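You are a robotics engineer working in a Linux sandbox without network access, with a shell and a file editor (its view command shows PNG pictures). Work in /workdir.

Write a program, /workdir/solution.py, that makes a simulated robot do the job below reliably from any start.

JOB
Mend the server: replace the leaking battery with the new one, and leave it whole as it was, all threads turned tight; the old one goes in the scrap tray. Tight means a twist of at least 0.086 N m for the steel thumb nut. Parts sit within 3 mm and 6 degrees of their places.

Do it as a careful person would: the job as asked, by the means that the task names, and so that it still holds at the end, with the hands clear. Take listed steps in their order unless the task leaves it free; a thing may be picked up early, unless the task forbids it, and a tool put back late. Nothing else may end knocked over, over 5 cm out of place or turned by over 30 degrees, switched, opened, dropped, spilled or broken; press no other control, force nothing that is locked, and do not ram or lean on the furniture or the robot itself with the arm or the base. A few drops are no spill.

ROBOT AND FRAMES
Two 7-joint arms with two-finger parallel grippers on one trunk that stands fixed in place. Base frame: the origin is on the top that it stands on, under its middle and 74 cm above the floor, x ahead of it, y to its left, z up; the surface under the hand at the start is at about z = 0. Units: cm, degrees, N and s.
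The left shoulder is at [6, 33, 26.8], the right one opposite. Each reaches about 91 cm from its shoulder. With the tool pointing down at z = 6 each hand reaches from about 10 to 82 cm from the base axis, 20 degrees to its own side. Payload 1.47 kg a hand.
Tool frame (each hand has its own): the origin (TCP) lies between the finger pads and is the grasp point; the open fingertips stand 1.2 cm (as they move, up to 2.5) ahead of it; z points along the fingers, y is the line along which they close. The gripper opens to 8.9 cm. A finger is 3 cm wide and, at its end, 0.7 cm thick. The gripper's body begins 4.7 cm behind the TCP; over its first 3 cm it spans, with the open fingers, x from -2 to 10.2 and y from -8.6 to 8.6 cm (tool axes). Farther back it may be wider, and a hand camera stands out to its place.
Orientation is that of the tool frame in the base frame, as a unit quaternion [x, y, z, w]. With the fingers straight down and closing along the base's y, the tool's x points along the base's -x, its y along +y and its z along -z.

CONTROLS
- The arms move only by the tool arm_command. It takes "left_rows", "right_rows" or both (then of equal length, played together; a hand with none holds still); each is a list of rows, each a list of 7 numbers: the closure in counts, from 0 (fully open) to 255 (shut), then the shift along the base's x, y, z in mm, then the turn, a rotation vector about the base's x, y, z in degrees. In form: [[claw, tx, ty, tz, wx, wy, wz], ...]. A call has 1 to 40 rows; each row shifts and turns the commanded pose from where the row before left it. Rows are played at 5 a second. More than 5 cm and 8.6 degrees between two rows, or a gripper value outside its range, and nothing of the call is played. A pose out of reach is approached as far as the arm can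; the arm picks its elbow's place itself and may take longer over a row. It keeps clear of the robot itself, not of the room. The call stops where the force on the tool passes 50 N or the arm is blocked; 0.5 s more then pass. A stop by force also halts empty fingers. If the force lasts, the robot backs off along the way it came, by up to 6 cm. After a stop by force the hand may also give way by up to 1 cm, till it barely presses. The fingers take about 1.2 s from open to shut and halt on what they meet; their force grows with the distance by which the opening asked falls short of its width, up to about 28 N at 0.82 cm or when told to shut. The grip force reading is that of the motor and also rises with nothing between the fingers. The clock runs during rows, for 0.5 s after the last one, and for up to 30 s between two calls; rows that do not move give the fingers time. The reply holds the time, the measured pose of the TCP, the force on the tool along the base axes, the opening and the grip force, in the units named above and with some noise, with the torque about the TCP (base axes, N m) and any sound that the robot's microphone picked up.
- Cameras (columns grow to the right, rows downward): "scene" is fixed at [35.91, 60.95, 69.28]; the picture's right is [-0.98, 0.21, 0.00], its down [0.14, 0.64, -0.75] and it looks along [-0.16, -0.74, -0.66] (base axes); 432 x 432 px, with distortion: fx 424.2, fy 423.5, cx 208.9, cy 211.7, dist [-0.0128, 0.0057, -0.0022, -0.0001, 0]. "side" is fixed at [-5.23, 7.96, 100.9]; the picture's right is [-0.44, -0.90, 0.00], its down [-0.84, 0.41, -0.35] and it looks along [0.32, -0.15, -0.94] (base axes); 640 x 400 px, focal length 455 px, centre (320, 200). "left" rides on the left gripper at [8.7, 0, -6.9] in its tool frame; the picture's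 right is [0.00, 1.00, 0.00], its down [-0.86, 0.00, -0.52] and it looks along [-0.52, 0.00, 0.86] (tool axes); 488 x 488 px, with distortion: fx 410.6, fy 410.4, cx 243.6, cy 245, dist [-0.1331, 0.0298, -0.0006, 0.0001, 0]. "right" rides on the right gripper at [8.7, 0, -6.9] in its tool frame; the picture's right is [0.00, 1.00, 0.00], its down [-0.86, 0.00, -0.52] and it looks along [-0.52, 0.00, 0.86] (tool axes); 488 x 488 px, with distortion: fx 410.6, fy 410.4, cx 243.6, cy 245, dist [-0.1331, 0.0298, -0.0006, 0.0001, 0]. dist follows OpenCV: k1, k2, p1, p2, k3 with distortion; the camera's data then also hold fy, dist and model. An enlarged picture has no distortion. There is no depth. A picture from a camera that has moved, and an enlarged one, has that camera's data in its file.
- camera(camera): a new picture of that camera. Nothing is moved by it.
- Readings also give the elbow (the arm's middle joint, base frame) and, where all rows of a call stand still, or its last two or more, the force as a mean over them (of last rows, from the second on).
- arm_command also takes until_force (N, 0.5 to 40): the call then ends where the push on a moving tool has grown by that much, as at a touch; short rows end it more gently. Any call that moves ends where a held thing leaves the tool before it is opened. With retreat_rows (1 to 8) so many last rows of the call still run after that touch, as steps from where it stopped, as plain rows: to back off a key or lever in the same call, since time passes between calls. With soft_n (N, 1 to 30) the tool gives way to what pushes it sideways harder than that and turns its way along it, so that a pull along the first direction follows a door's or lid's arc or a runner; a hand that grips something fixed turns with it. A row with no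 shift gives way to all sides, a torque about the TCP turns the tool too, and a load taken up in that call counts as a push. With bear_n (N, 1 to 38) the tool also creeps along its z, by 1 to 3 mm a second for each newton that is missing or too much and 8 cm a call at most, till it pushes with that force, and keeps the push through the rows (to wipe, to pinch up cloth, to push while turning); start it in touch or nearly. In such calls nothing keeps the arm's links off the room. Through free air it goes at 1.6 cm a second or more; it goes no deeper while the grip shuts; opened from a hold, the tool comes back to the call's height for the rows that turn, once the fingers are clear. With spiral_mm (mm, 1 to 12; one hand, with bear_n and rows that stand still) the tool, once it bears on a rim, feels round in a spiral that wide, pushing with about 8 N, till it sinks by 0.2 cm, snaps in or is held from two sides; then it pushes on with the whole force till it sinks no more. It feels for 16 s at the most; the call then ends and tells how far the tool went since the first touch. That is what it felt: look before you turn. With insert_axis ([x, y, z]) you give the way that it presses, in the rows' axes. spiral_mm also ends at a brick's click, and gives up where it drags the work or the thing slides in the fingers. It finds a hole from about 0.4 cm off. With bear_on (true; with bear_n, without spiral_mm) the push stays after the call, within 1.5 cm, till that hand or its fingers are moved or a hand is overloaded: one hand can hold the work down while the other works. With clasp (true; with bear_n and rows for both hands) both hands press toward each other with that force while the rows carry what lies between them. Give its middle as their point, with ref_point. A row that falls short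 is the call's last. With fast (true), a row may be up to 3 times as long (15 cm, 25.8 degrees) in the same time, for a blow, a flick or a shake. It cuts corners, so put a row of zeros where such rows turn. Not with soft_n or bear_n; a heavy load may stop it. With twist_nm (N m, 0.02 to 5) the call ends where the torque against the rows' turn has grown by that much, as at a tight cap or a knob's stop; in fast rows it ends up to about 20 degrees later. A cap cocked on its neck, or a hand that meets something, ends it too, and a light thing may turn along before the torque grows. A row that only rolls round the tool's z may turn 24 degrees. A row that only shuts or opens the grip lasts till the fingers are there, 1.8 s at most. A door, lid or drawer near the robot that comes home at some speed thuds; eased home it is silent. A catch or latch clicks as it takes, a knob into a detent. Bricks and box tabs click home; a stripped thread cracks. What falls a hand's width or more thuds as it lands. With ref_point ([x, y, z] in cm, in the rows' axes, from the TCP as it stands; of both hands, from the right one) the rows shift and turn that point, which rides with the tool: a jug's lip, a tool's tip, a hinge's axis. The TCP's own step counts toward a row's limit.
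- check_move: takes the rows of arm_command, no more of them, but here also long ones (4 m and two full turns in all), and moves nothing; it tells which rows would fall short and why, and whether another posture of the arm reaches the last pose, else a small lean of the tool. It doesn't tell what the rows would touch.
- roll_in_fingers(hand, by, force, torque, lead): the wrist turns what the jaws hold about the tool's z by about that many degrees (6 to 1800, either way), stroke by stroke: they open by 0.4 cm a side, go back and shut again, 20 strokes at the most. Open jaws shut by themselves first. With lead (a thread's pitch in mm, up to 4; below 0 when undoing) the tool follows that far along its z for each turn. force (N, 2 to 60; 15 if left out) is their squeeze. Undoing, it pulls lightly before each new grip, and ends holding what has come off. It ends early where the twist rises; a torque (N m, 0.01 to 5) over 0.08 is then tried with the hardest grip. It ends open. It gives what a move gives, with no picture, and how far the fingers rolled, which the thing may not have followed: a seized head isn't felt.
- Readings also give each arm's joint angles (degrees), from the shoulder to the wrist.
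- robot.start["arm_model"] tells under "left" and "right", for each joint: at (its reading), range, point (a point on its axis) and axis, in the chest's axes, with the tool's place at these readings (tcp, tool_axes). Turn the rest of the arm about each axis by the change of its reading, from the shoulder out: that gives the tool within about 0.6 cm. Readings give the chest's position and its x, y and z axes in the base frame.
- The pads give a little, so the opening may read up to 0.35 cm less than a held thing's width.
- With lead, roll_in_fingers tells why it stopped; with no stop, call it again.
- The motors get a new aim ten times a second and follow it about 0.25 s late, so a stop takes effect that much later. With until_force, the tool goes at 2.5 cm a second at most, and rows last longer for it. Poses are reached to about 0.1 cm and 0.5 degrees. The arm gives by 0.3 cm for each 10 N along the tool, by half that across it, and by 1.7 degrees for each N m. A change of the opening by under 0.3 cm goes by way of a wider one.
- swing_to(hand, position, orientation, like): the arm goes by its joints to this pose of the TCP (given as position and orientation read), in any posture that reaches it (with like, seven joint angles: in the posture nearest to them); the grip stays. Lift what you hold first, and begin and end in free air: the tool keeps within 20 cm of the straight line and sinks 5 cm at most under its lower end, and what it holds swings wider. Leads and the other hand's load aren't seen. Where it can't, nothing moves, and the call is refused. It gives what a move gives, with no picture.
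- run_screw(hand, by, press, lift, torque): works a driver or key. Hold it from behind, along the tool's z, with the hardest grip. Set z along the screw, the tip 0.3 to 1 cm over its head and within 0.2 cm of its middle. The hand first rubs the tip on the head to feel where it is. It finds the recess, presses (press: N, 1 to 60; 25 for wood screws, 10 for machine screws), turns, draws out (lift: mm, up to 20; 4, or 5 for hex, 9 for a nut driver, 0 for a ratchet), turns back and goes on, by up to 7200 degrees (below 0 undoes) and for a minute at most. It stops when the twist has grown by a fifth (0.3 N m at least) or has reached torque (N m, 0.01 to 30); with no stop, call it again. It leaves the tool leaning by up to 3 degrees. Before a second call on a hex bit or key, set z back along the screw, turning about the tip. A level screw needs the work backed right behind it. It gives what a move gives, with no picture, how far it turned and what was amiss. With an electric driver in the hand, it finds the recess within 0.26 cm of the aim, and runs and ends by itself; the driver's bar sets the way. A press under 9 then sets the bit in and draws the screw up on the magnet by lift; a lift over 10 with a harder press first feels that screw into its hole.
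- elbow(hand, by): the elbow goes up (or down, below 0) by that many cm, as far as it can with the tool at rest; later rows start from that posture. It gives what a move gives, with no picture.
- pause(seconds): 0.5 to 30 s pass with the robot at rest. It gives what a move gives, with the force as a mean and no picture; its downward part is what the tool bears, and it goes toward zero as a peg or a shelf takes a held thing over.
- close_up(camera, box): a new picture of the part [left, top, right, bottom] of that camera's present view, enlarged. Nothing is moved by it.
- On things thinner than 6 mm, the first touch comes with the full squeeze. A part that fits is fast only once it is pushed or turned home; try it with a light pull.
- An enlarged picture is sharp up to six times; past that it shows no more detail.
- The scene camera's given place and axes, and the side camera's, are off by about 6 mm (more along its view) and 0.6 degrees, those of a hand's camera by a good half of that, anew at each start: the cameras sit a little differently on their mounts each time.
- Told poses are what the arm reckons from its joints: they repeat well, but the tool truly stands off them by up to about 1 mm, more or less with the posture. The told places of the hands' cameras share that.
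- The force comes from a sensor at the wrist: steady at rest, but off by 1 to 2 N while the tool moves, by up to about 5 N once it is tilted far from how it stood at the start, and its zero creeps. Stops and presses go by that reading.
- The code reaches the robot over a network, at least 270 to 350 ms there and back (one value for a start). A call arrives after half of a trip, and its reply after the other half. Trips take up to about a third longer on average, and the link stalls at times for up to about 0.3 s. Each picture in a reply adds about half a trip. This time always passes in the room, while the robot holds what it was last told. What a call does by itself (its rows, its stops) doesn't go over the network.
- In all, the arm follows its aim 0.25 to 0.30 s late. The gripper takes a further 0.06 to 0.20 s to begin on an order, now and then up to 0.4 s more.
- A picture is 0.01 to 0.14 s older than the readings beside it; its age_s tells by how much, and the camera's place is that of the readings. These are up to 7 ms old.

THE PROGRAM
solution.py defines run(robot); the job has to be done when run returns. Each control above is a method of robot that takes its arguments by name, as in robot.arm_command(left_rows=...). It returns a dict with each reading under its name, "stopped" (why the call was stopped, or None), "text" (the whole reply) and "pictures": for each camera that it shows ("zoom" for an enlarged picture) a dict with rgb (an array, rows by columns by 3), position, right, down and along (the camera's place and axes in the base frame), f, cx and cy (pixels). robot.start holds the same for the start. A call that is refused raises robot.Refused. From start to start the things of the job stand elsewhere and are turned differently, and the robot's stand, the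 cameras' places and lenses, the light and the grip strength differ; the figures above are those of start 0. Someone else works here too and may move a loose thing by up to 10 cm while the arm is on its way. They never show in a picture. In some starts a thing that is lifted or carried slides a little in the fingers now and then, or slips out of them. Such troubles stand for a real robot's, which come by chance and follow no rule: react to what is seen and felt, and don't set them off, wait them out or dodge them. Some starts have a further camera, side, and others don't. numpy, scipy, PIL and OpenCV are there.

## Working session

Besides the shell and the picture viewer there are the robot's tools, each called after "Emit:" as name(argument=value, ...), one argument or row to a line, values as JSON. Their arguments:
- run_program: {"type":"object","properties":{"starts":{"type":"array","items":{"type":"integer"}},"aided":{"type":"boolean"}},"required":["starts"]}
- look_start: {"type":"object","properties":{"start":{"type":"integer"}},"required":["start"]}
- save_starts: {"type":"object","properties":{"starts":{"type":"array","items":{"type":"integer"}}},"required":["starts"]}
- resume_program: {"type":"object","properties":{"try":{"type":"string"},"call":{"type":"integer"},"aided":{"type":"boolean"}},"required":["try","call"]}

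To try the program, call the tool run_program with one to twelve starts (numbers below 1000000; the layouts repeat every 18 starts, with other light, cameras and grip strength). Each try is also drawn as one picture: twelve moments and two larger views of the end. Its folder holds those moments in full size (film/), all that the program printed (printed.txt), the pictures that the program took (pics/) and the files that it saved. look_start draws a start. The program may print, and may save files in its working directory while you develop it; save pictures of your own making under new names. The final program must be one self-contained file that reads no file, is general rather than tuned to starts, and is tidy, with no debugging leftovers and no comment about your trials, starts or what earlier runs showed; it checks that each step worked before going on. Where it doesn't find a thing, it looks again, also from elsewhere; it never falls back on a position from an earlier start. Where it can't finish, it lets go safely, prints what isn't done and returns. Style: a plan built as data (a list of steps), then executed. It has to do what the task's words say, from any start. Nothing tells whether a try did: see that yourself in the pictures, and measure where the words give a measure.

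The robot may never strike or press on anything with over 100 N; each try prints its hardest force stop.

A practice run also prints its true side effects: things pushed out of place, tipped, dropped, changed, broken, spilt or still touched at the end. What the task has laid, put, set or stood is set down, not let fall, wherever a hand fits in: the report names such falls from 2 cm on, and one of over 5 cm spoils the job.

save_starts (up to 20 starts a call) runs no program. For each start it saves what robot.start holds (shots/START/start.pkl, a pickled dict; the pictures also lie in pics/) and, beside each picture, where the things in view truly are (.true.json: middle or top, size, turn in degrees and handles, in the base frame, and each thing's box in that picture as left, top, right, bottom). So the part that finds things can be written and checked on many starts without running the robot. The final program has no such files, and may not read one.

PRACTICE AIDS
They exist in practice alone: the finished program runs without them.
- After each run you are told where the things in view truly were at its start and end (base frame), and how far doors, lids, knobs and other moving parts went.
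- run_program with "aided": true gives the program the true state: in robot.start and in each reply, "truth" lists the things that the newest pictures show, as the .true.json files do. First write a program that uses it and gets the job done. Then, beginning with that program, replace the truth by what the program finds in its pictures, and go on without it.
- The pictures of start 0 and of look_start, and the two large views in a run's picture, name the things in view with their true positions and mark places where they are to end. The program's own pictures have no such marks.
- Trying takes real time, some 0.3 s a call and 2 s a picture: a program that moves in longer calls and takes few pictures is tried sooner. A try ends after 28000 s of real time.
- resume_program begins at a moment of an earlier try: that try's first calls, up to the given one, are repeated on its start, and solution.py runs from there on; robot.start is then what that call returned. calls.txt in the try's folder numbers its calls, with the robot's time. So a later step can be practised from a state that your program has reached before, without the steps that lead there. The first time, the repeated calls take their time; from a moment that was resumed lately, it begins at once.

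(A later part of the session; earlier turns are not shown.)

```bash
cd /workdir/dev; cat src/0_head.py src/1_geom.py src/2_shapes.py
```

```text
"""Replace the leaking battery of the server and build the server up again.

The server is a stack of parts on two rods, held down by two thumb nuts. Things are found by
their colours and then measured by laying their outlines on the hand cameras' pictures. PLAN, at
the end of this file, lists the steps; each one checks its result and is tried again if it fails.
Lengths are in cm and angles in degrees; a pose is a 4 x 4 matrix.
"""
import itertools
from collections import namedtuple
from functools import cache, cached_property

import cv2
import numpy as np
from numpy.linalg import inv, norm
from scipy import ndimage
from scipy.spatial.transform import Rotation

UP = np.array([0.0, 0.0, 1.0])


class Setback(Exception):
    """A step did not work out and has to be tried again."""


# ---------------------------------------------------------------------------- geometry

def frame(rotation=None, origin=(0, 0, 0)):
    pose = np.eye(4)
    pose[:3, 3] = origin
    if rotation is not None:
        pose[:3, :3] = rotation
    return pose


def shift(x=0.0, y=0.0, z=0.0):
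    return frame(origin=(x, y, z))


def twist(step):
    """The pose for a shift and a rotation vector, six numbers in all."""
    return frame(cv2.Rodrigues(np.radians(np.asarray(step[3:], float)))[0], step[:3])


def untwist(pose):
    return np.r_[pose[:3, 3], Rotation.from_matrix(pose[:3, :3]).as_rotvec(degrees=True)]


def upright(x, y, z, yaw):
    """A level pose, or a stack of them if arrays are given."""
    cos, sin = np.cos(np.radians(yaw)), np.sin(np.radians(yaw))
    cells = np.broadcast_arrays(cos, -sin, 0, x, sin, cos, 0, y, 0, 0, 1, z, 0, 0, 0, 1)
    return np.stack(cells, -1).reshape(*cells[0].shape, 4, 4)


def spin(yaw):
    return upright(0, 0, 0, yaw)


def hanging(x, y, z, yaw):
    """The tool with its fingers straight down and its camera toward yaw."""
    return upright(x, y, z, yaw) @ np.diag([1.0, -1.0, -1.0, 1.0])


def apply(poses, points):
    """The points as moved by a pose, or by each of a stack of poses."""
    return np.asarray(points, float) @ poses[..., :3, :3].swapaxes(-1, -2) + poses[..., None, :3, 3]


def yaw_of(poses):
    return np.degrees(np.arctan2(poses[..., 1, 0], poses[..., 0, 0]))


def erect(poses, back=0.0):
    """The tool with its fingers turned straight down about a point that far behind the TCP."""
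    x, y, z = np.moveaxis(poses[..., :3, 3] - back * (poses[..., :3, 2] + UP), -1, 0)
    yaw = np.arctan2(poses[..., 1, 0] + poses[..., 0, 1], poses[..., 0, 0] - poses[..., 1, 1])
    return hanging(x, y, z, np.degrees(yaw))


def wrap(angle):
    return (angle + 180) % 360 - 180


def at_height(pose, z):
    return shift(z=z - pose[2, 3]) @ pose


def gap(a, b):
    """Shift and rotation vector, in base axes, that lead from pose a to pose b."""
    return untwist(frame(b[:3, :3] @ a[:3, :3].T, b[:3, 3] - a[:3, 3]))


def stepped(pose, step):
    return frame(twist(step)[:3, :3] @ pose[:3, :3], pose[:3, 3] + step[:3])


def line(*poses, pace=3.5):
    """Poses, a row of an arm's command apart, along straight lines from one pose to the next."""
    path = []
    for start, end in zip(poses, poses[1:]):
        step = gap(start, end)
        count = int(max(norm(step[:3]) / pace, norm(step[3:]) / 8.2)) + 1
        path += [stepped(start, step * (i + 1) / count) for i in range(count)]
    return path


def near(a, b, distance, angle):
    step = gap(a, b)
    return norm(step[:3]) <= distance and norm(step[3:]) <= angle


def span(low, high, pitch):
    return np.linspace(low, high, int(np.ceil(abs(high - low) / pitch - 1e-6)) + 1)


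def around(reach, pitch):
    count = int(np.ceil(reach / pitch - 1e-6))
    return np.arange(-count, count + 1) * pitch


def grid(*axes):
    return np.stack(np.meshgrid(*axes, indexing="ij"), -1).reshape(-1, len(axes)).astype(float)


def sample(image, pixels):
    """The image's values at pixels of any shape, zero outside of it."""
    flat = pixels.reshape(-1, 2).astype(np.float32)
    padded = np.r_[flat, np.zeros((1024 - len(flat) % 1024, 2), np.float32)].reshape(-1, 1024, 2)
    values = cv2.remap(image, padded, None, cv2.INTER_LINEAR).reshape(-1, *image.shape[2:])
    return values[:len(flat)].reshape(pixels.shape[:-1] + image.shape[2:])


# ---------------------------------------------------------------------------- the things

ROD_X = 5.5
ROD_TOP = 8.7
THREAD_LEAD = 0.08
THREAD_LENGTH = 0.49
THREAD_ANGLE = THREAD_LENGTH / THREAD_LEAD * 360
EDGE_PITCH = 0.25
FINGER_ROOM = 1.4
NUT_WIDTH = 2.15
ALONG_X, ALONG_Z = (0, 0, 90), (90, 0, 0)

Grip = namedtuple("Grip", "pose width cost exact")


class Prism:
    """An upright convex prism.

    One without height is a mark on a top face, such as a hole; with less, on an underside.
    """

    def __init__(self, outline, low, high, weight=1.0, colour=None):
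        self.outline, self.low, self.high = np.array(outline, float), low, high
        self.weight, self.colour = weight, colour
        self.corners = np.array([(*corner, z) for corner in self.outline for z in (low, high)])
        sides = np.roll(self.outline, -1, 0) - self.outline
        lengths = norm(sides, axis=1)
        along = np.c_[sides / lengths[:, None], np.zeros(len(sides))]
        out = np.cross(along, UP)
        self.normals = np.r_[out, [UP, -UP]]
        self.offsets = np.r_[(out[:, :2] * self.outline).sum(1), high, -low]
        self.caps = [(high, UP), (low, -UP)] if high > low else [(high, UP if high == low else -UP)]
        edges = []
        for i, corner in enumerate(self.outline):
            count = int(np.ceil(lengths[i] / EDGE_PITCH))
            share = weight * np.sqrt(lengths[i] / count / EDGE_PITCH)
            for (z, cap), t in itertools.product(self.caps, (np.arange(count) + 0.5) / count):
                edges.append([*(corner + t * sides[i]), z, *along[i], *cap,
                              *out[i] * (high > low), share])
            count = int((high - low) / EDGE_PITCH + 0.3)
            for t in (np.arange(count) + 0.5) / max(count, 1):
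                edges.append([*corner, low + t * (high - low), *UP, *out[i - 1], *out[i], weight])
        # Each row: a point on an edge, its direction, the normals of its two faces, a weight.
        self.edges = np.array(edges if weight else []).reshape(-1, 13)

    def moved(self, offset):
        return Prism(self.outline + offset[:2], self.low + offset[2], self.high + offset[2],
                     self.weight)

    def depth(self, points):
        """How far inside the prism the points are; negative outside."""
        return (self.offsets - points @ self.normals.T).min(-1)

    def skin(self, pitch):
        """Points on the prism's faces, each with a normal as long as the area that it stands for."""
        def cells(length):
            count = max(np.ceil(length / pitch), 1)
            return (np.arange(count) + 0.5) / count

        low, size, height = self.outline.min(0), np.ptp(self.outline, axis=0), self.high - self.low
        cap = low + grid(*map(cells, size)) * size
        rows = [[*point, z, *out * size.prod() / len(cap)] for point in cap
                for z, out in self.caps if self.depth(np.r_[point, z]) > -0.02]
        for corner, end, out in zip(self.outline, np.roll(self.outline, -1, 0), self.normals):
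            wall = grid(cells(norm(end - corner)), cells(height))
            rows += [[*corner + along * (end - corner), self.low + up * height,
                      *out * norm(end - corner) * height / len(wall)] for along, up in wall if height > 0]
        return np.array(rows)

    def hides(self, points, eye):
        """Which of the points lie behind this prism, as seen from the eye."""
        if self.high <= self.low:
            return np.zeros(len(points), bool)
        room = self.offsets - 0.02 - points @ self.normals.T
        rate = (eye - points) @ self.normals.T
        reach = room / np.where(np.abs(rate) < 1e-9, 1e-9, rate)
        enter = np.where(rate <= -1e-9, reach, 0).max(1).clip(0)
        leave = np.where(rate > -1e-9, reach, 1).min(1).clip(None, 1)
        return enter < leave


def slab(length, width, low, high, x=0.0, y=0.0, weight=1.0, colour=None):
    corners = np.array([(-1, -1), (1, -1), (1, 1), (-1, 1)]) * (length / 2, width / 2)
    return Prism(corners + (x, y), low, high, weight, colour)


def post(radius, low, high, x=0.0, weight=1.0, colour=None):
    angles = np.linspace(0, 2 * np.pi, 20, endpoint=False)
    return Prism(radius * np.c_[np.cos(angles), np.sin(angles)] + (x, 0), low, high, weight, colour)


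def at_rods(radius, low, high, weight=1.0):
    return [post(radius, low, high, x, weight) for x in (-ROD_X, ROD_X)]


def field(length, width, z, hole=(0, 0), x=0.0, y=0.0):
    """Points that fill a level rectangle but for a hole in its middle."""
    pitch = min(0.4, length / 6)
    points = grid(span(-length / 2, length / 2, pitch), span(-width / 2, width / 2, pitch), [z])
    return points[(2 * np.abs(points[:, :2]) >= hole).any(1)] + (x, y, 0)


def inside(bodies, points):
    """How deep the points lie in any of the (pose, prisms) pairs; negative outside."""
    return np.max([prism.depth(local) for pose, prisms in bodies
                   for local in [apply(inv(pose), points)] for prism in prisms], axis=0)


def fingertip(opening):
    """How far the fingertips stand ahead of the TCP."""
    return np.sqrt(5.5 ** 2 - (opening / 2 - 0.9) ** 2) - 3.0


@cache
def closing_hand(width):
    """Prisms, in the tool's frame, round the room that a hand takes up to close on that width."""
    tip, inner, outer = fingertip(width), width / 2 + 0.3, (width + FINGER_ROOM) / 2
    fingers = [slab(wide, outer + thick - inner, tip - back, tip - front, y=side * (outer + thick + inner) / 2)
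               for wide, thick, front, back in ((2.6, 0.9, 0, 2), (3, 1.8, 2, 4.5), (3.6, 3.4, 4.5, 9))
               for side in (-1, 1)]
    return [*fingers, slab(4, 8, -8, -4.7), slab(8, 8, -18, -8), slab(8, 4, -10, -4.7, x=6.5)]


def clash(poses, width, bodies):
    """How deep a hand that closes on that width cuts into (pose, prisms) pairs, at each pose."""
    hand = closing_hand(width)
    own = np.concatenate([prism.edges[::3, :3] for prism in hand])
    theirs = np.concatenate([apply(pose, prism.edges[::2, :3]) for pose, prisms in bodies for prism in prisms])
    return np.maximum(inside(bodies, apply(poses, own)).max(-1),
                      inside([(np.eye(4), hand)], apply(inv(poses), theirs)).max(-1))


def holds(point, width, turns=(0, 180), cost=0.0):
    """Exact grips from straight above that close on that width, with the fingertips at the point."""
    return [Grip(hanging(*point[:2], point[2] + fingertip(width), turn), width, cost, True) for turn in turns]


def pinches(point, width, turn=(0, 0, 0)):
    """Makeshift grips from all round a line through the point: the y axis, after the given turn."""
    return [Grip(twist([*point, *turn]) @ spin(side) @ twist([0, 0, 0, 0, pitch, 0])
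                 @ hanging(along, 0, fingertip(width) - depth, 0), width, 3 + 2 * abs(along), False)
            for side in (0, 180) for pitch in range(0, 360, 30)
            for along, depth in ((0, 0.75), (-0.75, 0.45), (0.75, 0.45))]


class Kind:
    """The build of a thing, in a frame at the middle of its underside.

    patches are (colour, points) pairs to find it by. On its way down into the server it first
    meets its guides at the height entry over its seat. It stays standing after each quarter turn
    about one of the axes in tumbles.
    """

    def __init__(self, prisms, patches, grips=(), entry=0.0, tumbles="y"):
        self.prisms, self.patches, self.entry = prisms, patches, entry
        self.holds = [grip for grip in grips if grip.exact]
        self.pinches = [grip for grip in grips if not grip.exact]
        self.corners = np.concatenate([prism.corners for prism in prisms])
        self.size = np.ptp(self.corners, axis=0)
        self.round = len(prisms[0].outline) > 4
        self.middle = shift(*prisms[0].corners.mean(0))
        self.bulk = grid(*(span(min(ends), max(ends), 2.2) for ends in self.corners.T))
        turns = [frame(Rotation.from_euler(axis, angle, degrees=True).as_matrix())
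                 for axis in tumbles for angle in (90, 180, 270)]
        self.rests = [shift(z=-apply(pose, self.corners)[:, 2].min()) @ pose
                      for pose in [np.eye(4), *turns] @ inv(self.middle)]

    def grounded(self, pose):
        """The pose, set exactly upright on the bench if it is about so."""
        level = upright(*(pose @ self.middle)[:2, 3], 0, yaw_of(pose))
        strays = norm(apply(pose, self.corners) - apply(level, self.corners), axis=1)
        return level if strays.max() < 0.4 and abs(pose[2, 3]) < 0.25 else pose

    @cached_property
    def grips(self):
        """The holds, and those pinches that the thing's own shape leaves room for."""
        return self.holds + [grip for grip in self.pinches
                             if clash(grip.pose, grip.width, [(np.eye(4), self.prisms)]) < -0.05]

    @cached_property
    def skins(self):
        """The coloured faces that no other prism covers, as (colour, skin) pairs."""
        skins = []
        for prism in self.prisms:
            if prism.colour:
                skin = prism.skin(np.sqrt(self.size[0] * self.size[1:].sum()) / 8)
                outside = skin[:, :3] + 0.05 * skin[:, 3:] / norm(skin[:, 3:], axis=1)[:, None]
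                covers = [other.depth(outside) > -0.04 for other in self.prisms if other is not prism]
                skins.append((prism.colour, skin[~np.any(covers, axis=0)]))
        return skins


BATTERY_GRIPS = (holds((0, 0, 0.95), 3.7) + pinches((0, 0, 0.95), 3.7)
                 + pinches((0, 0, 0.95), 7, ALONG_X) + pinches((0, 0, 0.95), 1.9, ALONG_Z))
BASE = Kind(
    [slab(13.2, 6.4, 0.9, 1), slab(13.2, 6.4, 0, 0.9, weight=0.2),
     *at_rods(0.25, 1, 8.3), *at_rods(0.14, 8.55, ROD_TOP),
     *(slab(7.6, 0.2, 1, 1.65, y=y) for y in (-2.05, 2.05)),
     *(slab(0.2, 4.3, 1, 1.65, x=x) for x in (-3.7, 3.7))],
    [("grey", field(12.6, 5.8, 1, (8.2, 4.9))), ("dark", field(7.5, 4.2, 1.4, (7.3, 4))),
     ("not grey", field(15.6, 8.8, 1, (14, 7.2)))])
OLD_BATTERY = Kind(
    [slab(6.88, 3.62, 0.06, 1.86, colour="olive"),
     slab(5.4, 3.6, 1.9, 1.9, x=-0.7, weight=0, colour="brown"),
     slab(1.4, 3.6, 1.9, 1.9, x=2.7, weight=0, colour="blue")],
    [("blue", field(0.8, 3, 1.9, (9, 1.4), x=2.8)), ("brown", field(4.6, 3, 1.9, x=-0.8)),
     ("not blue", field(9, 5.7, 1.9, (8, 4.7)))],
    BATTERY_GRIPS, entry=0.7, tumbles="xy")
NEW_BATTERY = Kind(
    [slab(7, 3.7, 0, 1.88, colour="blue"), slab(4.3, 2.12, 1.9, 1.9, colour="pale")],
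    [("blue", field(6.4, 3.1, 1.9, (4.9, 2.7))), ("pale", field(3.6, 1.4, 1.9)),
     ("not blue", field(9, 5.7, 1.9, (8, 4.7)))],
    BATTERY_GRIPS, entry=0.7, tumbles="xy")
CLAMP = Kind(
    [slab(9.95, 1.8, 2.1, 2.8, colour="orange"),
     *at_rods(0.54, 0, 2.8, 0.5), *at_rods(0.31, 2.8, 2.8),
     *(slab(0.6, 1.8, 0, 2.1, x=x, weight=0.3, colour="orange") for x in (-4.7, 4.7))],
    [("orange", field(11, 1.2, 2.8)), ("not orange", field(14, 4, 2.8, (12.8, 2.8)))],
    holds((0, 0, 2.05), 1.8) + pinches((0, 0, 2.3), 1.8) + pinches((0, 0, 2.45), 0.7, ALONG_Z)
    + pinches((-5.22, 0, 0.8), 1.64, ALONG_X) + pinches((5.22, 0, 0.8), 1.64, ALONG_X),
    entry=7.7, tumbles="x")
MAIN_BOARD = Kind(
    [slab(12.2, 5.6, 0.4, 0.56, colour="green"), *at_rods(0.54, 0, 2.2), *at_rods(0.31, 2.2, 2.2),
     slab(2.95, 3, 0.56, 2, y=0.8, weight=0.5),
     *(slab(1.5, 1.7, 0.56, 1.9, x=x, y=-1.95, weight=0.5) for x in (-3, -1.2, 2.65))],
    [("green", field(11.6, 5, 0.56, (8.2, 9))), ("green", field(8, 2.6, 0.56, (4, 9), y=1.2)),
     ("not green", field(14.6, 8, 0.56, (13, 6.4)))],
    holds((0, 0.8, 0.8), 3, (-90, 90)) + holds((0, 0, 0.1), 5.6, cost=3) + pinches((0, 0, 0.6), 5.6)
    + pinches((0, 0.8, 1.6), 3, ALONG_X) + pinches((0, 0.8, 1.2), 1.6, ALONG_Z),
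    entry=4.9)
DRIVE_BOARD = Kind(
    [slab(12.2, 4, 0.2, 0.36, colour="purple"), *at_rods(0.54, 0, 1.6), *at_rods(0.31, 1.6, 1.6),
     slab(7.2, 2.2, 0.36, 1.33, colour="dark")],
    [("purple", field(11.6, 3.4, 0.36, (7.8, 2.9))), ("dark", field(6.6, 1.6, 1.3)),
     ("not purple", field(14.6, 6.4, 0.36, (13, 4.8)))],
    holds((0, 0, 0.5), 2.2) + pinches((0, 0, 1.25), 2.2) + pinches((0, 0, 0.77), 1.13, ALONG_Z)
    + [grip for grip in pinches((0, 0, 0.3), 4) if grip.pose[2, 2] > -0.6],
    entry=2.7)
COVER = Kind(
    [slab(13.2, 6.4, 0, 6.8, colour="grey"), slab(3.94, 1.16, 8.75, 9.48, colour="dark"),
     *at_rods(0.31, 6.8, 6.8),
     *(slab(0.55, 1.16, 6.8, 8.75, x=x, weight=0.5) for x in (-1.45, 1.45))],
    [("pale", field(12.4, 5.6, 6.8, (6, 3.6))), ("dark", field(3.2, 0.5, 9.3)),
     ("not pale", field(16, 9.2, 6.8, (14.2, 7.4)))],
    holds((0, 0, 7.8), 1.2) + pinches((0, 0, 8.8), 1.2) + pinches((0, 0, 9), 3.94, ALONG_X)
    + pinches((0, 0, 2), 6.4),
    entry=1.1)
NUT = Kind(
    [post(1.09, 0.3, 1.3, weight=0.5, colour="grey"), post(0.62, 0, 0.3, weight=0.5),
     post(1.09, 1.3, 1.3), post(0.31, 1.3, 1.3, weight=2, colour="dim"),
     post(1.09, 0.3, 0.29), post(0.62, 0, -0.01, weight=0.5),
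     post(0.31, 0, -0.01, weight=2, colour="dim")],
    [("grey", field(1.4, 1.4, 1.3, (0.9, 0.9))), ("dim", field(0.2, 0.2, 1.3)),
     ("not grey", field(3.6, 3.6, 1.3, (2.8, 2.8)))],
    holds((0, 0, 0.32), NUT_WIDTH, range(0, 360, 45)) + pinches((0, 0, 0.65), 1.3, ALONG_Z)
    + [grip for yaw in (0, 45, 90, 135) for grip in pinches((0, 0, 0.8), NUT_WIDTH, (0, 0, yaw))],
    entry=0.9)
TRAY = Kind(
    [slab(12.7, 9.7, 0, 2.9), slab(12.1, 9.1, 2.9, 2.9, weight=0.2)],
    [("red", field(12.2, 9.2, 2.9, (8, 5))), ("not red", field(16, 13, 2.9, (14, 11)))])
TRAY_WALLS = [*(slab(12.7, 0.3, 0, 2.9, y=y) for y in (-4.7, 4.7)),
              *(slab(0.3, 9.7, 0, 2.9, x=x) for x in (-6.2, 6.2)), slab(12.7, 9.7, 0, 0.3)]

# Patches that tell front from back: window and stripe, the side without ports, the longer line.
FRONT_MARKS = {
    COVER: [("dark", grid(span(-3.8, 3.8, 0.4), [-3.2], span(3.6, 4.6, 0.3))),
            ("orange", grid(span(-2, 2, 0.2), [-3.2], (1.6, 1.7, 1.8)))],
    MAIN_BOARD: [("green", field(6.2, 1.0, 1.9, (5, 9), y=1.6))],
    NEW_BATTERY: [("dim", grid([*span(-1.7, -1.1, 0.06), *span(1.1, 1.7, 0.06)],
                               span(-0.65, -0.25, 0.1), [1.9]))],
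}


class Part:
    """A thing of the job. While it sits in the server, its pose follows the server's."""

    def __init__(self, name, kind, seat=None):
        self.name, self.kind, self.seat = name, kind, seat
        self.seated = [prism.moved(seat[:3, 3]) for prism in kind.prisms] if seat is not None else []
        self.place, self.host, self.stack, self.missed_widths = None, None, [], []
        self.lost, self.examined, self.undone = False, False, 0.0

    @property
    def pose(self):
        if self.host:
            return self.host.pose @ self.seat @ shift(z=self.undone)
        return self.place

    @property
    def prisms(self):
        return self.kind.prisms + [prism for part in self.stack for prism in part.seated]

    @property
    def height(self):
        return max(prism.high for prism in self.prisms)

    @property
    def body(self):
        return self.pose, TRAY_WALLS if self.kind is TRAY else self.prisms

    @property
    def corners(self):
        return apply(self.pose, np.concatenate([prism.corners for prism in self.prisms]))

    @property
    def middle(self):
        return (self.pose @ self.kind.middle)[:3, 3]

    @property
    def stands(self):
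        """Whether it stands upright on the bench."""
        return not self.lost and self.kind.grounded(self.pose)[2, 3] == 0

    @property
    def square(self):
        """Whether it stands or sits so that its pose can be told exactly."""
        return bool(self.host) or self.stands

    @property
    def face(self):
        """The kind of the part that shows from above, and its pose in this thing's frame."""
        wide = [part for part in self.stack if part.kind.size[0] > 2 * ROD_X]
        return (wide[-1].kind, wide[-1].seat) if wide else (self.kind, np.eye(4))

    def found(self, pose, before):
        """Note where it is; of its two ways round, that is taken which is closer to the pose before."""
        turned = before is not None and np.trace((inv(before) @ pose)[:2, :2]) < 0
        self.place, self.lost, self.undone = pose @ spin(180 * turned), False, 0.0
        self.examined = self.examined and near(self.place, before, np.inf, 45)
        if self.kind.round and abs(pose[2, 2]) < 0.9:
            self.place = pose @ spin(np.degrees(np.arctan2(pose[2, 1], pose[2, 0])))

    def join(self, host, undone=0.0):
        self.host, self.undone = host, undone
        host.stack.append(self)

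    def leave(self):
        if self.host:
            self.host.stack.remove(self)
            self.place, self.host, self.examined = self.pose, None, True
```

```bash
cd /workdir/dev; cat src/4_arm.py; cat shim.py; cat rp.py; cat t25.py; cat drop2.py
```

```text
# ---------------------------------------------------------------------------- moving

WIDE_OPEN = 8.9
HIGH = 33.0
EASY_REACH = 42.0
MAX_ROWS = 40
TOUCH = 3.0
UPPER_ARM, FOREARM = 29.8, 35.1
WRIST_BACK, WRIST_OUT, WRIST_UP = 24.7, 7.6, -2.1
WRIST_POINTS = np.r_[grid([-4], (-3, 0, 3), span(-17, -8, 3)),
                     grid([-12.5], span(-5, 5, 3), span(-29, -20, 3)),
                     grid([-11], (-9, 9), span(-29, -20, 3))]
PARKED = np.array([60, -8, 0, 22, 0, 30, 0])


def finger_corners(opening):
    """Corners of convex pieces that enclose the fingers, in the tool's frame."""
    tip, inner = fingertip(opening), opening / 2
    levels = [grid((-half, half), (inner, inner + thickness), [tip - back])
              for half, thickness, back in ((1.3, 0.8, 0), (1.6, 1.6, 3.5), (1.8, 3.2, 6))]
    return [np.r_[lower, upper] * (1, side, 1)
            for side in (-1, 1) for lower, upper in zip(levels, levels[1:])]


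def hand_points(opening):
    """Points on the underside of the fingers, the gripper's body and the camera."""
    body = grid(span(-3, 3, 3), span(-opening / 2 - 4.2, opening / 2 + 4.2, 3), [-4.5])
    return np.concatenate([*finger_corners(opening), body, grid((5.5, 8, 10.5), (-2, 0, 2), [-4.7])])


def shortfall(poses, opening):
    """How far the tool must stay over these poses for its fingers to be off the bench."""
    return (0.06 - apply(poses, np.concatenate(finger_corners(opening)[::2]))[..., 2].min(-1)).clip(0)


class Arm:
    """One arm: its readings, the pose it was last sent to (aim), and what its fingers hold."""

    def __init__(self, robot, side):
        self.robot, self.side = robot, side
        self.model = {key: np.array(value) for key, value in robot.start["arm_model"][side].items()}
        self.chest = shift(*robot.start["chest position"])
        self.base = apply(self.chest, self.model["point"])[0, :2]
        self.inward = -np.sign(self.base[1])
        self.read(robot.start)
        self.aim, self.sightings = self.tool, 1
        self.camera = inv(self.tool) @ View(robot.start["pictures"][side]).told
        self.mount, self.cast, self.calibrated = np.eye(4), None, False
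        self.closure, self.parked = 0, False
        self.load, self.grip, self.held, self.imprint = None, None, None, None

    def read(self, reply):
        def reading(name):
            return np.array(reply[f"{self.side}_{name}"], float)

        self.tool = frame(Rotation.from_quat(reading("orientation")).as_matrix(), reading("position"))
        self.joints, self.opening = reading("joint angles"), float(reading("gripper_width"))
        self.force, self.torque = reading("contact_force"), reading("torque")
        return reply

    def forward(self, joints):
        """The tool's pose at these joint angles, and the joints' places and axes."""
        pose, places, axes = self.chest, [], []
        for point, axis, angle in zip(self.model["point"], self.model["axis"],
                                      joints - self.model["at"]):
            places.append(apply(pose, [point])[0])
            axes.append(pose[:3, :3] @ axis)
            pose = pose @ twist([*point, *axis / norm(axis) * angle]) @ shift(*-point)
        tool = pose @ frame(self.model["tool_axes"].T, self.model["tcp"])
        return tool, np.array(places), np.array(axes)

    def posture(self, pose, joints):
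        """Joint angles near the given ones that reach the pose, with the forearm's roll kept."""
        joints = np.array(joints, float)
        for _ in range(60):
            tool, places, axes = self.forward(joints)
            miss = gap(tool, pose) * np.repeat([1, np.radians(20)], 3)
            rates = np.r_[np.cross(axes, tool[:3, 3] - places).T, 20 * axes.T]
            rates[:, 4] = 0
            change = np.degrees(rates.T @ np.linalg.solve(rates @ rates.T + 0.5 * np.eye(6), miss))
            joints += change / max(1, np.abs(change).max() / 10)
        return joints

    def swing(self, joints, halvings=2):
        """Go by the joints to that posture; in halves, where the robot finds no way there at once."""
        pose = self.forward(joints)[0]
        try:
            reply = self.read(self.robot.swing_to(
                hand=self.side, position=pose[:3, 3].tolist(), like=[float(angle) for angle in joints],
                orientation=Rotation.from_matrix(pose[:3, :3]).as_quat().tolist()))
        except self.robot.Refused:
            if not halvings:
                raise
            for stage in (self.joints + joints) / 2, joints:
                self.swing(stage, halvings - 1)
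            return
        self.aim, self.sightings, self.parked = self.tool, 1, False
        if reply["stopped"]:
            raise Setback(f"the {self.side} arm met something")

    def park(self):
        """Raise the arm out of the other one's way."""
        if not self.parked:
            self.swing(PARKED)
            self.parked = True

    def rows(self, poses):
        steps = map(gap, [self.aim, *poses], poses)
        return {f"{self.side}_rows": [[self.closure, *np.r_[10 * step[:3], step[3:]].round(4).tolist()]
                                      for step in steps]}

    def play(self, poses, **stops):
        """Pass through the poses, one to a row; True if one of the given stops ended it."""
        for first in range(0, len(poses), MAX_ROWS):
            batch = poses[first:first + MAX_ROWS]
            reply = self.read(self.robot.arm_command(**self.rows(batch), **stops))
            short = not reply["stopped"] and not near(self.tool, batch[-1], 1.5, 8)
            if reply["stopped"] or short or "out of reach" in reply["text"]:
                self.aim, self.sightings = self.tool, 1
            else:
                self.aim = batch[-1]
            if self.load:
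                self.load.place = self.tool @ self.held
                if self.opening < self.grip.width / 2:
                    part, self.load = self.load, None
                    part.lost, part.examined = True, False
                    raise Setback(f"the {part.name} slipped out of the fingers")
            if short or reply["stopped"] and not stops:
                raise Setback(f"the {self.side} arm did not get there")
            if reply["stopped"]:
                return True
        return False

    def go(self, *poses, pace=3.5, **stops):
        return self.play(line(self.aim, *poses, pace=pace), **stops)

    def feel_along(self, poses):
        """Pass slowly through poses at which nothing should be in the way."""
        if self.play(poses, until_force=3 * TOUCH):
            raise Setback(f"the {self.side} hand met something")

    def settle(self, pose):
        """Come to rest at a pose in free air, learning where the arm is truly being sent."""
        for _ in range(3):
            self.feel_along(line(self.aim, pose, pose, pace=0.5))
            miss = gap(self.aim, self.tool)
            self.sightings += 1
            self.aim = stepped(self.aim, miss / min(self.sightings, 3))
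            if norm(miss[:2]) < 0.06 and norm(miss[3:]) < 0.4:
                break
        self.go(pose)

    def roll(self, opening, angle, rise=0.0, **stops):
        """Set the fingers, then turn the tool about its own axis, anticlockwise from above."""
        self.set_fingers(opening)
        turns = shift(z=rise) @ self.aim @ spin(-span(0, angle, 23.9))
        return self.play([self.aim, *turns], **stops)

    def feel_round(self, radius):
        """Spiral out and in again with a light push, so that the load slips into its guides."""
        angles = np.radians(span(0, 1440, 45))
        radii = np.interp(angles, angles[[0, -6, -1]], (0, radius, 0))
        poses = upright(radii * np.cos(angles), radii * np.sin(angles), 0, 0) @ self.aim
        self.read(self.robot.arm_command(**self.rows(list(poses)), bear_n=TOUCH + 1))
        self.aim, self.sightings = self.tool, 1
        self.play([self.aim])

    def set_fingers(self, opening):
        """The opening for the rows to come."""
        self.closure = int(np.clip(round((8.98 - opening) / 0.0355), 0, 255)) if opening else 255

    def fingers(self, opening):
        self.set_fingers(opening)
        self.play([self.aim])

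    def reaches(self, path):
        path = path[:-1][::len(path) // MAX_ROWS + 1] + path[-1:]
        return "fall short" not in self.robot.check_move(**self.rows(path[-MAX_ROWS:]))["text"]

    def picture(self):
        """A view from the hand's camera with the fingers ruled out."""
        view = View(self.robot.camera(camera=self.side)["pictures"][self.side], self.mount, self.cast)
        self.tool = view.told @ inv(self.camera)
        for corners in finger_corners(self.opening):
            view.mask(apply(self.tool, corners), 3 if self.calibrated else 20)
        return view


class Stance:
    """An arm with its wrist one way round: plain reaches far, flipped reaches close to its base.

    flip is 0 for the plain wrist, and 1 or -1 for the way the forearm is rolled to flip it. A pose
    is given by its radius and bearing from the arm's base, its height, and the turn of the hand
    from the middle of the wrist's range.
    """

    def __init__(self, arm, flip):
        self.arm, self.flip, self.flipped = arm, flip, flip != 0
        self.nearest, self.turning_radius = (14.0, 24.0) if flip else (23.5, 30.5)
        self.mid_turn = 180 * self.flipped + 35 * flip * arm.inward
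        self.balks, self.setbacks = [], 0

    def polar(self, poses):
        x, y = poses[..., 0, 3] - self.arm.base[0], poses[..., 1, 3] - self.arm.base[1]
        bearing = np.degrees(np.arctan2(y, x))
        turn = wrap(yaw_of(poses) - bearing - self.mid_turn)
        return np.hypot(x, y), bearing, poses[..., 2, 3], turn

    def pose(self, radius, bearing, height, turn):
        return upright(*self.arm.base, 0, bearing) @ hanging(radius, 0, height, turn + self.mid_turn)

    @property
    def gate(self):
        """A pose high over the middle of the bench, where the arm has room to change posture."""
        return self.pose(37 if self.flipped else EASY_REACH, 45 * self.arm.inward, HIGH, 0)

    def enter(self):
        """Take up this stance at its gate, with the elbow up."""
        flip = self.flip
        guess = [45 - 15 * flip, 15, 25 * flip, 80, 165 * flip, -85, 0] if flip else [45, 0, 0, 100, 0, 80, 0]
        self.arm.swing(self.arm.posture(self.gate, guess))

    def forearm(self, poses):
        """The lowest and outermost place of the forearm, where the wrist is flipped."""
        radius, bearing, height, turn = self.polar(erect(poses, WRIST_BACK))
        return self.pose(radius + 12, bearing, height + 17, turn)

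    def leaning(self, poses):
        """The cost of the tool's lean; only the plain wrist leans far, and only outward."""
        ahead, aside, down = np.moveaxis((spin(-self.polar(poses)[1]) @ poses)[..., :3, 2], -1, 0)
        allowed = -down > np.where(self.flipped | (ahead < 0) | (abs(aside) > 0.2), 0.78, 0.45)
        return np.where(allowed, (12 if self.flipped else 3) * (1 + down) + 6 * aside ** 2, np.inf)

    def strain(self, poses, right_limit):
        """Zero for erect poses that the arm reaches with ease, infinite for those out of its reach."""
        radius, bearing, height, turn = self.polar(poses)
        out = radius + (WRIST_OUT if self.flipped else -WRIST_OUT)
        up = WRIST_UP + np.array([height, np.full_like(height, HIGH)])
        stretch, bearing = np.hypot(out, up), np.radians(bearing)
        bend = (UPPER_ARM ** 2 + stretch ** 2 - FOREARM ** 2) / (2 * UPPER_ARM * stretch)
        elbow = UPPER_ARM * np.cos(np.arctan2(up, out) + np.arccos(np.clip(bend, -1, 1)))
        sway = 28 if self.flipped else np.maximum(0.3 * elbow, -1.5 * elbow)
        elbow_y = self.arm.base[1] + np.maximum(elbow * np.sin(bearing) - sway, -28).min(0)
        heading = np.stack([np.cos(bearing), np.sin(bearing)], -1)
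        past_trunk = self.arm.base + heading * np.clip(-heading @ self.arm.base, 0, out)[..., None]
        hand = apply(poses, [(0, 0, 0), self.arm.camera[:3, 3]])[..., :2]
        from_own = norm(hand - self.arm.base, axis=-1).min(-1)
        hand = np.concatenate([hand, (self.arm.base + heading * out[..., None])[..., None, :]], -2)
        from_other = (norm(hand - self.arm.base * (1, -1), axis=-1) + (0, 4, 2.5)).min(-1)
        inward = self.arm.inward * np.degrees(bearing)
        shoulder_left = 3 * radius + (self.flip * inward - 15 if self.flipped else inward + 8)
        margins = np.array([(radius - self.nearest) / 5, (62.5 - stretch[0]) / 6, (156 - abs(turn)) / 25,
                            (elbow_y - right_limit) / 2, (norm(past_trunk, axis=-1) - 10) / 4,
                            (from_own - 12) / 3, (from_other - 16.5) / 6, shoulder_left / 25])
        strain = np.where(margins.min(0) < 0, np.inf, ((1 - margins).clip(0) ** 2).sum(0))
        for balk in self.balks:
            alike = ((norm(poses[..., :2, 3] - balk[:2, 3], axis=-1) < 4)
                     & (abs(wrap(yaw_of(poses) - yaw_of(balk))) < 30))
            strain = strain + 10 * alike
        return strain

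    def route(self, start, end):
        """Poses at height zero that lead from one place to another, round the arm's own base."""
        start, end = at_height(start, 0), at_height(end, 0)
        first, last = np.array(self.polar(erect(start))), np.array(self.polar(erect(end)))
        turning = abs(last[3] - first[3])
        least = max(min(first[0], last[0], EASY_REACH), self.turning_radius if turning > 25 else 0)
        length = norm(end[:2, 3] - start[:2, 3])
        count = int(max(length / 3, abs((last - first)[[1, 3]].sum()) / 8)) + 1
        _, bearings, _, turns = np.linspace(first, last, count + 1).T
        radii = norm(np.linspace(start[:2, 3], end[:2, 3], count + 1) - self.arm.base, axis=1)
        path = self.pose(np.maximum(radii, least), bearings, 0, turns)
        return np.array([*line(erect(start), start)[::-1], *path, *line(erect(end), end)])


class Bench:
    """How high the things that are no part of the job may stand over each square cm of the bench.

    A column is free from the lowest level up at which a camera has looked through it at bare bench.
    """

    CORNER, CELLS, LEVELS = np.array([-15, -100]), (96, 181), np.array([0, 2, 4, 7, 10, 14, 18, 23])
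    UNSEEN = 28.0

    def __init__(self, arms):
        self.places = grid(*map(np.arange, self.CELLS)).reshape(*self.CELLS, 2) + self.CORNER
        self.heights = np.full(self.CELLS, self.UNSEEN)
        self.mat = np.zeros(self.CELLS, bool)
        self.trunk = 14.0 * (norm(self.places / (7, 10), axis=2) < 1)
        self.columns = sum(norm(self.places - arm.base, axis=2) < 7.7 for arm in arms)

    def carve(self, view):
        mat = view.colour("mat")
        bare = cv2.blur(np.dstack([np.maximum(mat, view.colour("wood")), mat])
                        * view.clear[..., None], (9, 9))
        for level in self.LEVELS:
            pixels = view.project(np.dstack([self.places, np.full(self.CELLS, level)]))
            free = sample(bare, pixels) > 0.85
            self.heights[free[..., 0] & (self.heights > level)] = level
            if level == 0:
                self.mat |= free[..., 1]

    def under(self, thing, margin):
        centre, size, yaw = cv2.minAreaRect(thing.corners[:, :2].astype(np.float32))
        return (np.abs((self.places - centre) @ spin(yaw)[:2, :2]) < np.divide(size, 2) + margin).all(2)

    def is_open(self, pose):
        """Whether there is bare bench round a place."""
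        return (self.heights[norm(self.places - pose[:2, 3], axis=2) < 12] == 0).sum() > 130

    def relief(self, things):
        """The heights with the given things added."""
        return np.max([self.heights, self.trunk,
                       *(thing.corners[:, 2].max() * self.under(thing, 0.5) for thing in things)], axis=0)

    def lookup(self, chart, points):
        cells = np.round(points[..., :2] - self.CORNER).astype(int).clip(0, np.subtract(self.CELLS, 1))
        return chart[cells[..., 0], cells[..., 1]]

    def overlap(self, relief, poses, points, margin):
        """How deep the points dip into the relief, widened by the margin, at each pose."""
        points = apply(poses, points)
        widened = ndimage.maximum_filter(relief, 2 * margin + 1)
        return (self.lookup(widened, points) - points[..., 2]).max(-1)

    @property
    def right_limit(self):
        """The y up to which an elbow is surely clear of the wall at the bench's right end."""
        ahead, ys = abs(self.places[:, 0, 0] - 30) < 15, self.places[0, :, 1]
        bench_end = ys[(self.heights[ahead] == 0).mean(0) > 0.6].min(initial=0)
        mat_end = ys[self.mat[ahead].mean(0) > 0.3].min(initial=0)
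        return min(max(bench_end + 12, mat_end - 12), -35.5)




# ======== dev shim
import time as _time, traceback as _tb, pickle as _pk, functools as _ft
np.set_printoptions(precision=2,suppress=True,linewidth=200)
_log=open('log.txt','w');_S={'n':0,'t':0,'pic':0}
def L(*a): _log.write(' '.join(str(x) for x in a)+'\n');_log.flush()
def _f(x):
    if isinstance(x,Part): return x.name
    if isinstance(x,Grip): return 'G%.1f%s'%(x.width,'E'*int(x.exact))
    if isinstance(x,Choice): return ' '.join(map(_f,x))
    if isinstance(x,Stance): return x.arm.side+('F' if x.flipped else 'N')
    if isinstance(x,np.ndarray) and x.shape==(4,4):
        z=x[:3,2]*np.sign(x[2,2]);return '<%.2f %.2f %.2f y%.1f t%.1f,%.1f>'%(*x[:3,3],yaw_of(x),*np.degrees(z[:2])) if x[2,2]>.99 else '<%.2f %.2f %.2f y%.1f T%.1f>'%(*x[:3,3],yaw_of(x),np.degrees(np.arccos(max(x[2,2],-1))))
    if isinstance(x,np.ndarray) and x.size>8: return 'arr%s'%(x.shape,)
    if isinstance(x,(float,np.floating)): return '%.2f'%x
    if isinstance(x,(list,tuple)): 
        if len(x) and isinstance(x[0],View): return 'v'+','.join(str(getattr(v,'n','?')) for v in x[:7])
        if len(x) and isinstance(x[0],Prism): return 'P%d'%len(x)
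        return '('+' '.join(_f(y) for y in x[:4])+')'
    return str(x)
def _wrap(owner,name,pre=False,nargs=9):
    fn=owner[name] if isinstance(owner,dict) else getattr(owner,name)
    k=0 if isinstance(owner,dict) else 1
    def w(*a,**kw):
        if pre: L(' >',name,*map(_f,a[k:k+nargs]))
        t=_time.process_time();r=fn(*a,**kw);t=_time.process_time()-t
        if not pre or r is not None: L(' =',name,*map(_f,a[k:k+nargs]),'->',_f(r),'(%.1fs)'%t if t>1 else '')
        return r
    if isinstance(owner,dict): owner[name]=w
    else: setattr(owner,name,w)
class _Proxy:
    def __init__(s,r): s.r=r;s.start=r.start;s.Refused=r.Refused
    def __getattr__(s,name):
        def call(**kw):
            _S['n']+=1
            try: r=getattr(s.r,name)(**kw)
            except Exception as e: L('  #%d'%_S['n'],name,'REFUSED',e,str(kw)[:300]);raise
            h=kw.get('hand') or kw.get('camera') or ('left' if 'left_rows' in kw else 'right')
            if name=='check_move':
                if 'fall short' in r['text']: L('  #%d'%_S['n'],'CHECK',r['text'][:400])
            elif 'time_s' in r:
                T=frame(Rotation.from_quat(r[h+'_orientation']).as_matrix(),r[h+'_position'])
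                ex=[l for l in r['text'].split('\n') if l and not l.startswith(('left_','right_','chest','time_s','left joints','right joints','stopped','truth'))]
                L('  #%d'%_S['n'],'t%.0f'%r['time_s'],name[:5],h[0],len(kw.get(h+'_rows',[])),{k:v for k,v in kw.items() if k in('until_force','twist_nm','bear_n','spiral_mm','soft_n')} or '',_f(T),'w',r[h+'_gripper_width'],'F',r[h+'_contact_force'],'Tz',r[h+'_torque'][2],'q',[round(a) for a in r[h+'_joint angles']],'el',[round(a) for a in r[h+'_elbow']],('STOP '+r['stopped'][8:110]) if r['stopped'] else '',ex or '')
            if name in('camera','close_up') and r.get('truth'):
                t=r['truth'];t=t['things'] if isinstance(t,dict) else t
                L('  #%d'%_S['n'],'truth',[(o['name'].split()[-2][:4]+o['name'].split()[-1][:4],o['centre'],o['yaw'],o['tilt']) for o in t if 'centre' in o and o['name'] not in ('server leaflet','coffee mug')])
            return r
        return call
_vi=View.__init__
def _vinit(s,*a,**k): _vi(s,*a,**k);s.n=_S['n']
View.__init__=_vinit
_ap=Arm.picture
def _picture(s):
    v=_ap(s);job=_S['job']
    st={p.name:(p.place,p.host and p.host.name,p.undone) for p in job.parts.values()}
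    _pk.dump(dict(rgb=cv2.imencode('.png',v.rgb.astype(np.uint8))[1],told=v.told,mount=v.mount,cast=v.cast,focal=v.focal,centre=v.centre,lens=v.lens,tool=s.tool,opening=s.opening,side=s.side,cal=s.calibrated,load=s.load and s.load.name,held=s.held,parts=st,stack=[p.name for p in job.server.stack],n=_S['n']),_S['views']);_S['views'].flush()
    return v
Arm.picture=_picture
for _n in ('sightings','colour_share'): _wrap(globals(),_n,nargs=3)
_wrap(globals(),'fit',nargs=3)
for _n in 'adopt find views_round inspect calibrate grasp poise set_down insert recover give_up'.split():
    if hasattr(Job,_n): _wrap(Job,_n,True)
for _n in 'lower sits turns_tight take_hold lifts'.split():
    if hasattr(Job,_n): _wrap(Job,_n)
_wrap(Job,'choose',nargs=1);_wrap(Search,'run',nargs=0);_wrap(Part,'found',nargs=1)
_mh=Job.measure_hold
def _mhold(s,*a):
    b=s.arm.held;r=_mh(s,*a);L(' = HOLD',s.arm.load.name,_f(b),'change',gap(b,s.arm.held),r);return r
Job.measure_hold=_mhold
def _sinit(s,*a): Exception.__init__(s,*a);L('!! SETBACK',*a);_S.setdefault('sb',[]).append('#%d %s'%(_S['n'],a[0]))
Setback.__init__=_sinit
_at=Job.attempt
def _attempt(s,step):
    _S['job']=s;L('== STEP',step.words,'call',_S['n'])
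    r=_at(s,step)
    _pk.dump((s.bench.heights,s.bench.mat),open('bench.pkl','wb'))
    if step.action is Job.survey: _pk.dump((s.bench.heights,s.bench.mat),open('bench0.pkl','wb'));L('limit',s.bench.right_limit,'casts',[a.cast for a in s.arms])
    L('mounts',[untwist(a.mount) for a in s.arms]) if step.action is Job.withdraw else 0
    if _STOP and _STOP in step.words: raise SystemExit
    return r
Job.attempt=_attempt
_run=run
def run(robot):
    _S['views']=open('views.pkl','wb');t=_time.time()
    try: _run(_Proxy(robot))
    except SystemExit: pass
    except Exception: L(_tb.format_exc());print(_tb.format_exc()[-600:])
    print('setbacks:',_S.get('sb',[])[:12],'cpu %.0f wall %.0f'%(_time.process_time(),_time.time()-t))
import pickle,sys,time
from util import *
import sol
from sol import *
np.set_printoptions(precision=2,suppress=True,linewidth=200)
def load(run):
    out={}
    with open(f'/workdir/runs/{run}/views.pkl','rb') as f:
        while True:
            try: d=pickle.load(f)
            except Exception: break
            out[d['n']]=d
    casts={d['side']:d.get('cast') for d in out.values()}
    for d in out.values(): d['cast']=casts[d['side']]
    return out
class FR:
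    start=start(0)
    class Refused(Exception): pass
def job(d,run=None):
    J=Job(FR);J.stance=J.stances[d['side']=='left']
    J.server.stack=[J.parts[n] for n in d['stack']]
    for n,(pl,h,u) in d['parts'].items():
        p=J.parts[n];p.place=pl;p.host=h and J.parts[h];p.undone=u
    a=J.arm;a.mount=d['mount'];a.calibrated=d['cal'];a.tool=a.aim=d['tool'];a.opening=d['opening'];a.load=d['load'] and J.parts[d['load']];a.held=d['held']
    if run: J.bench.heights,J.bench.mat=pickle.load(open(f'/workdir/runs/{run}/bench.pkl','rb'))
    return J
KIND={n:k for n,k,s in PARTS}
def view(d,load=True):
    T=d['told']
    v=View(dict(rgb=cv2.imdecode(d['rgb'],1),right=T[:3,0],down=T[:3,1],along=T[:3,2],position=T[:3,3],f=d['focal'][0],fy=d['focal'][1],cx=d['centre'][0],cy=d['centre'][1],dist=d['lens']),d['mount'],(0,0) if d.get('cast') is None else d['cast'])
    for c in finger_corners(d['opening']): v.mask(apply(d['tool'],c),3 if d['cal'] else 20)
    if load and d['load']:
        for p in KIND[d['load']].prisms: v.mask(apply(d['tool']@d['held'],p.corners),6)
    v.n=d['n'];return v
def draw(v,items,k=1):
    o=cv2.resize(v.rgb.astype(np.uint8),None,fx=k,fy=k,interpolation=cv2.INTER_CUBIC)
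    for (pose,prisms),col in zip(items,[(255,0,0),(0,255,255),(255,0,255),(255,255,0)]*5):
        for u in v.outline(pose,prisms)[2]: cv2.circle(o,tuple(int(a) for a in np.round(((u+.5)*k-.5)*16)),14,col,-1,cv2.LINE_AA,4)
    return o
def f(x):
    z=x[:3,2]*np.sign(x[2,2]);return '<%.2f %.2f %.2f y%.1f t%.1f,%.1f>'%(*x[:3,3],yaw_of(x),*np.degrees(z[:2]))
def chart(J):
    h=J.relief();o=cv2.applyColorMap((h*8).clip(0,255).astype(np.uint8),cv2.COLORMAP_JET)[...,::-1].copy();o[h==0]=(230,200,150);o[(h==0)&J.bench.mat]=(150,200,150)
    return cv2.resize(o[::-1,::-1],None,fx=2,fy=2,interpolation=cv2.INTER_NEAREST)
import re,ast
SHORT={'server':'servbase','scrap tray':'scratray','new battery':'newbatt','leaking battery':'leakbatt','battery clamp':'battclam','main board':'mainboar','drive board':'drivboar','cover':'servcove','left nut':'thumnut','right nut':'thumnut'}
MID={'server':4.35,'scrap tray':1.5,'new battery':.96,'leaking battery':.98,'battery clamp':1.4,'main board':1.1,'drive board':.8,'cover':4.73,'left nut':.66,'right nut':.66}
def truths(run):
    out={}
    for l in open(f'/workdir/runs/{run}/log.txt'):
        m=re.match(r'  #(\d+) truth (.*)',l)
        if m: out[int(m[1])]=ast.literal_eval(m[2])
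    return out
def tr(T,name,pose):
    c=[t for t in T if t[0]==SHORT[name]]
    return min(c,key=lambda t:norm(t[1]-pose[:3,3])) if c else None
from rp import *
r='027_start22';D=load(r);J=job(D[362],r)
p=J.parts['leaking battery'];print(f(p.pose),J.bench.right_limit)
x, yaw = grid((0, -1, 1), range(0, 360, 30)).T
places = upright(x, 0, 0.3, yaw);t=time.time()
c=J.choose(p,J.tray.pose@places,0.2 * abs(x) + 0.3 * (yaw % 180 > 0), J.tray,True)
print(c.cost,c.stance.arm.side,c.stance.flip,c.grip.width,f(p.pose@c.grip.pose),f(c.goal),time.time()-t)
T=(p.pose@c.grip.pose)[None];st=c.stance;rel=J.bench.relief([]);pts=hand_points(3.3);b=J.bench
print(st.leaning(T),st.strain(erect(T),-69),b.overlap(rel,T,pts,0),b.overlap(rel,T,pts,2),b.overlap(rel.clip(0,18),T,WRIST_POINTS,1),clash(T[0],1.9,[t.body for t in J.standing(p)]))
print(b.heights[15+50:15+28:-2,100-20:100-46:-2].astype(int))

# ======== dev: inject slips
_rng=np.random.default_rng();_done=set();_tv=Job.travel
_ODDS={k:0.0 for k,_,_ in PARTS}
def _travel(s,pose):
    arm=s.arm;part=arm.load
    if part and (part.name,_S['step']) not in _done:
        _done.add((part.name,_S['step']))
        if _rng.random()<_ODDS[part.name]:
            path=s.way_to(pose);s.require(path)
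            ks=[i for i,p in enumerate(path) if norm(p[:2,3]-s.server.pose[:2,3])<13 or _rng.random()<0.2] or [0];k=int(_rng.choice(ks))
            if k>30: arm.play(path[:k-20]);path=path[k-20:];k=20
            path=(path+[path[-1]]*3)[:k+3];rows=arm.rows(path);arm.set_fingers(arm.opening+1.5)
            for r in rows[arm.side+'_rows'][k:]: r[0]=arm.closure
            arm.read(s.robot.arm_command(**rows));arm.aim=arm.tool;part.place=arm.tool@arm.held;arm.load=None;part.lost,part.examined=True,False
            raise Setback(f"the {part.name} slipped (injected)")
    return _tv(s,pose)
Job.travel=_travel
_at2=Job.attempt
def _att(s,step): _S['step']=step.words;return _at2(s,step)
Job.attempt=_att
_vr=Job.views_round;_vf=Job.view_from
def _viewsround(s,thing,h,way=1):
    _S['zoom']=thing if thing.kind is NUT and way<0 else None
    try: return _vr(s,thing,h,way)
    finally: _S['zoom']=None
def _viewfrom(s,pose):
    v=_vf(s,pose)
    if _S.get('zoom') and _ZOOM:
        u,w=v.project(_S['zoom'].middle).clip(80,407).astype(int).tolist()
        p=s.robot.close_up(camera=s.arm.side,box=[u-80,w-80,u+80,w+80])['pictures']['zoom'];p['rgb']=cv2.imencode('.png',np.array(p['rgb'],np.uint8))[1]
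        _pk.dump((v.n,p),open('zooms.pkl','ab'))
    return v
Job.views_round=_viewsround;Job.view_from=_viewfrom;_ZOOM=True
```

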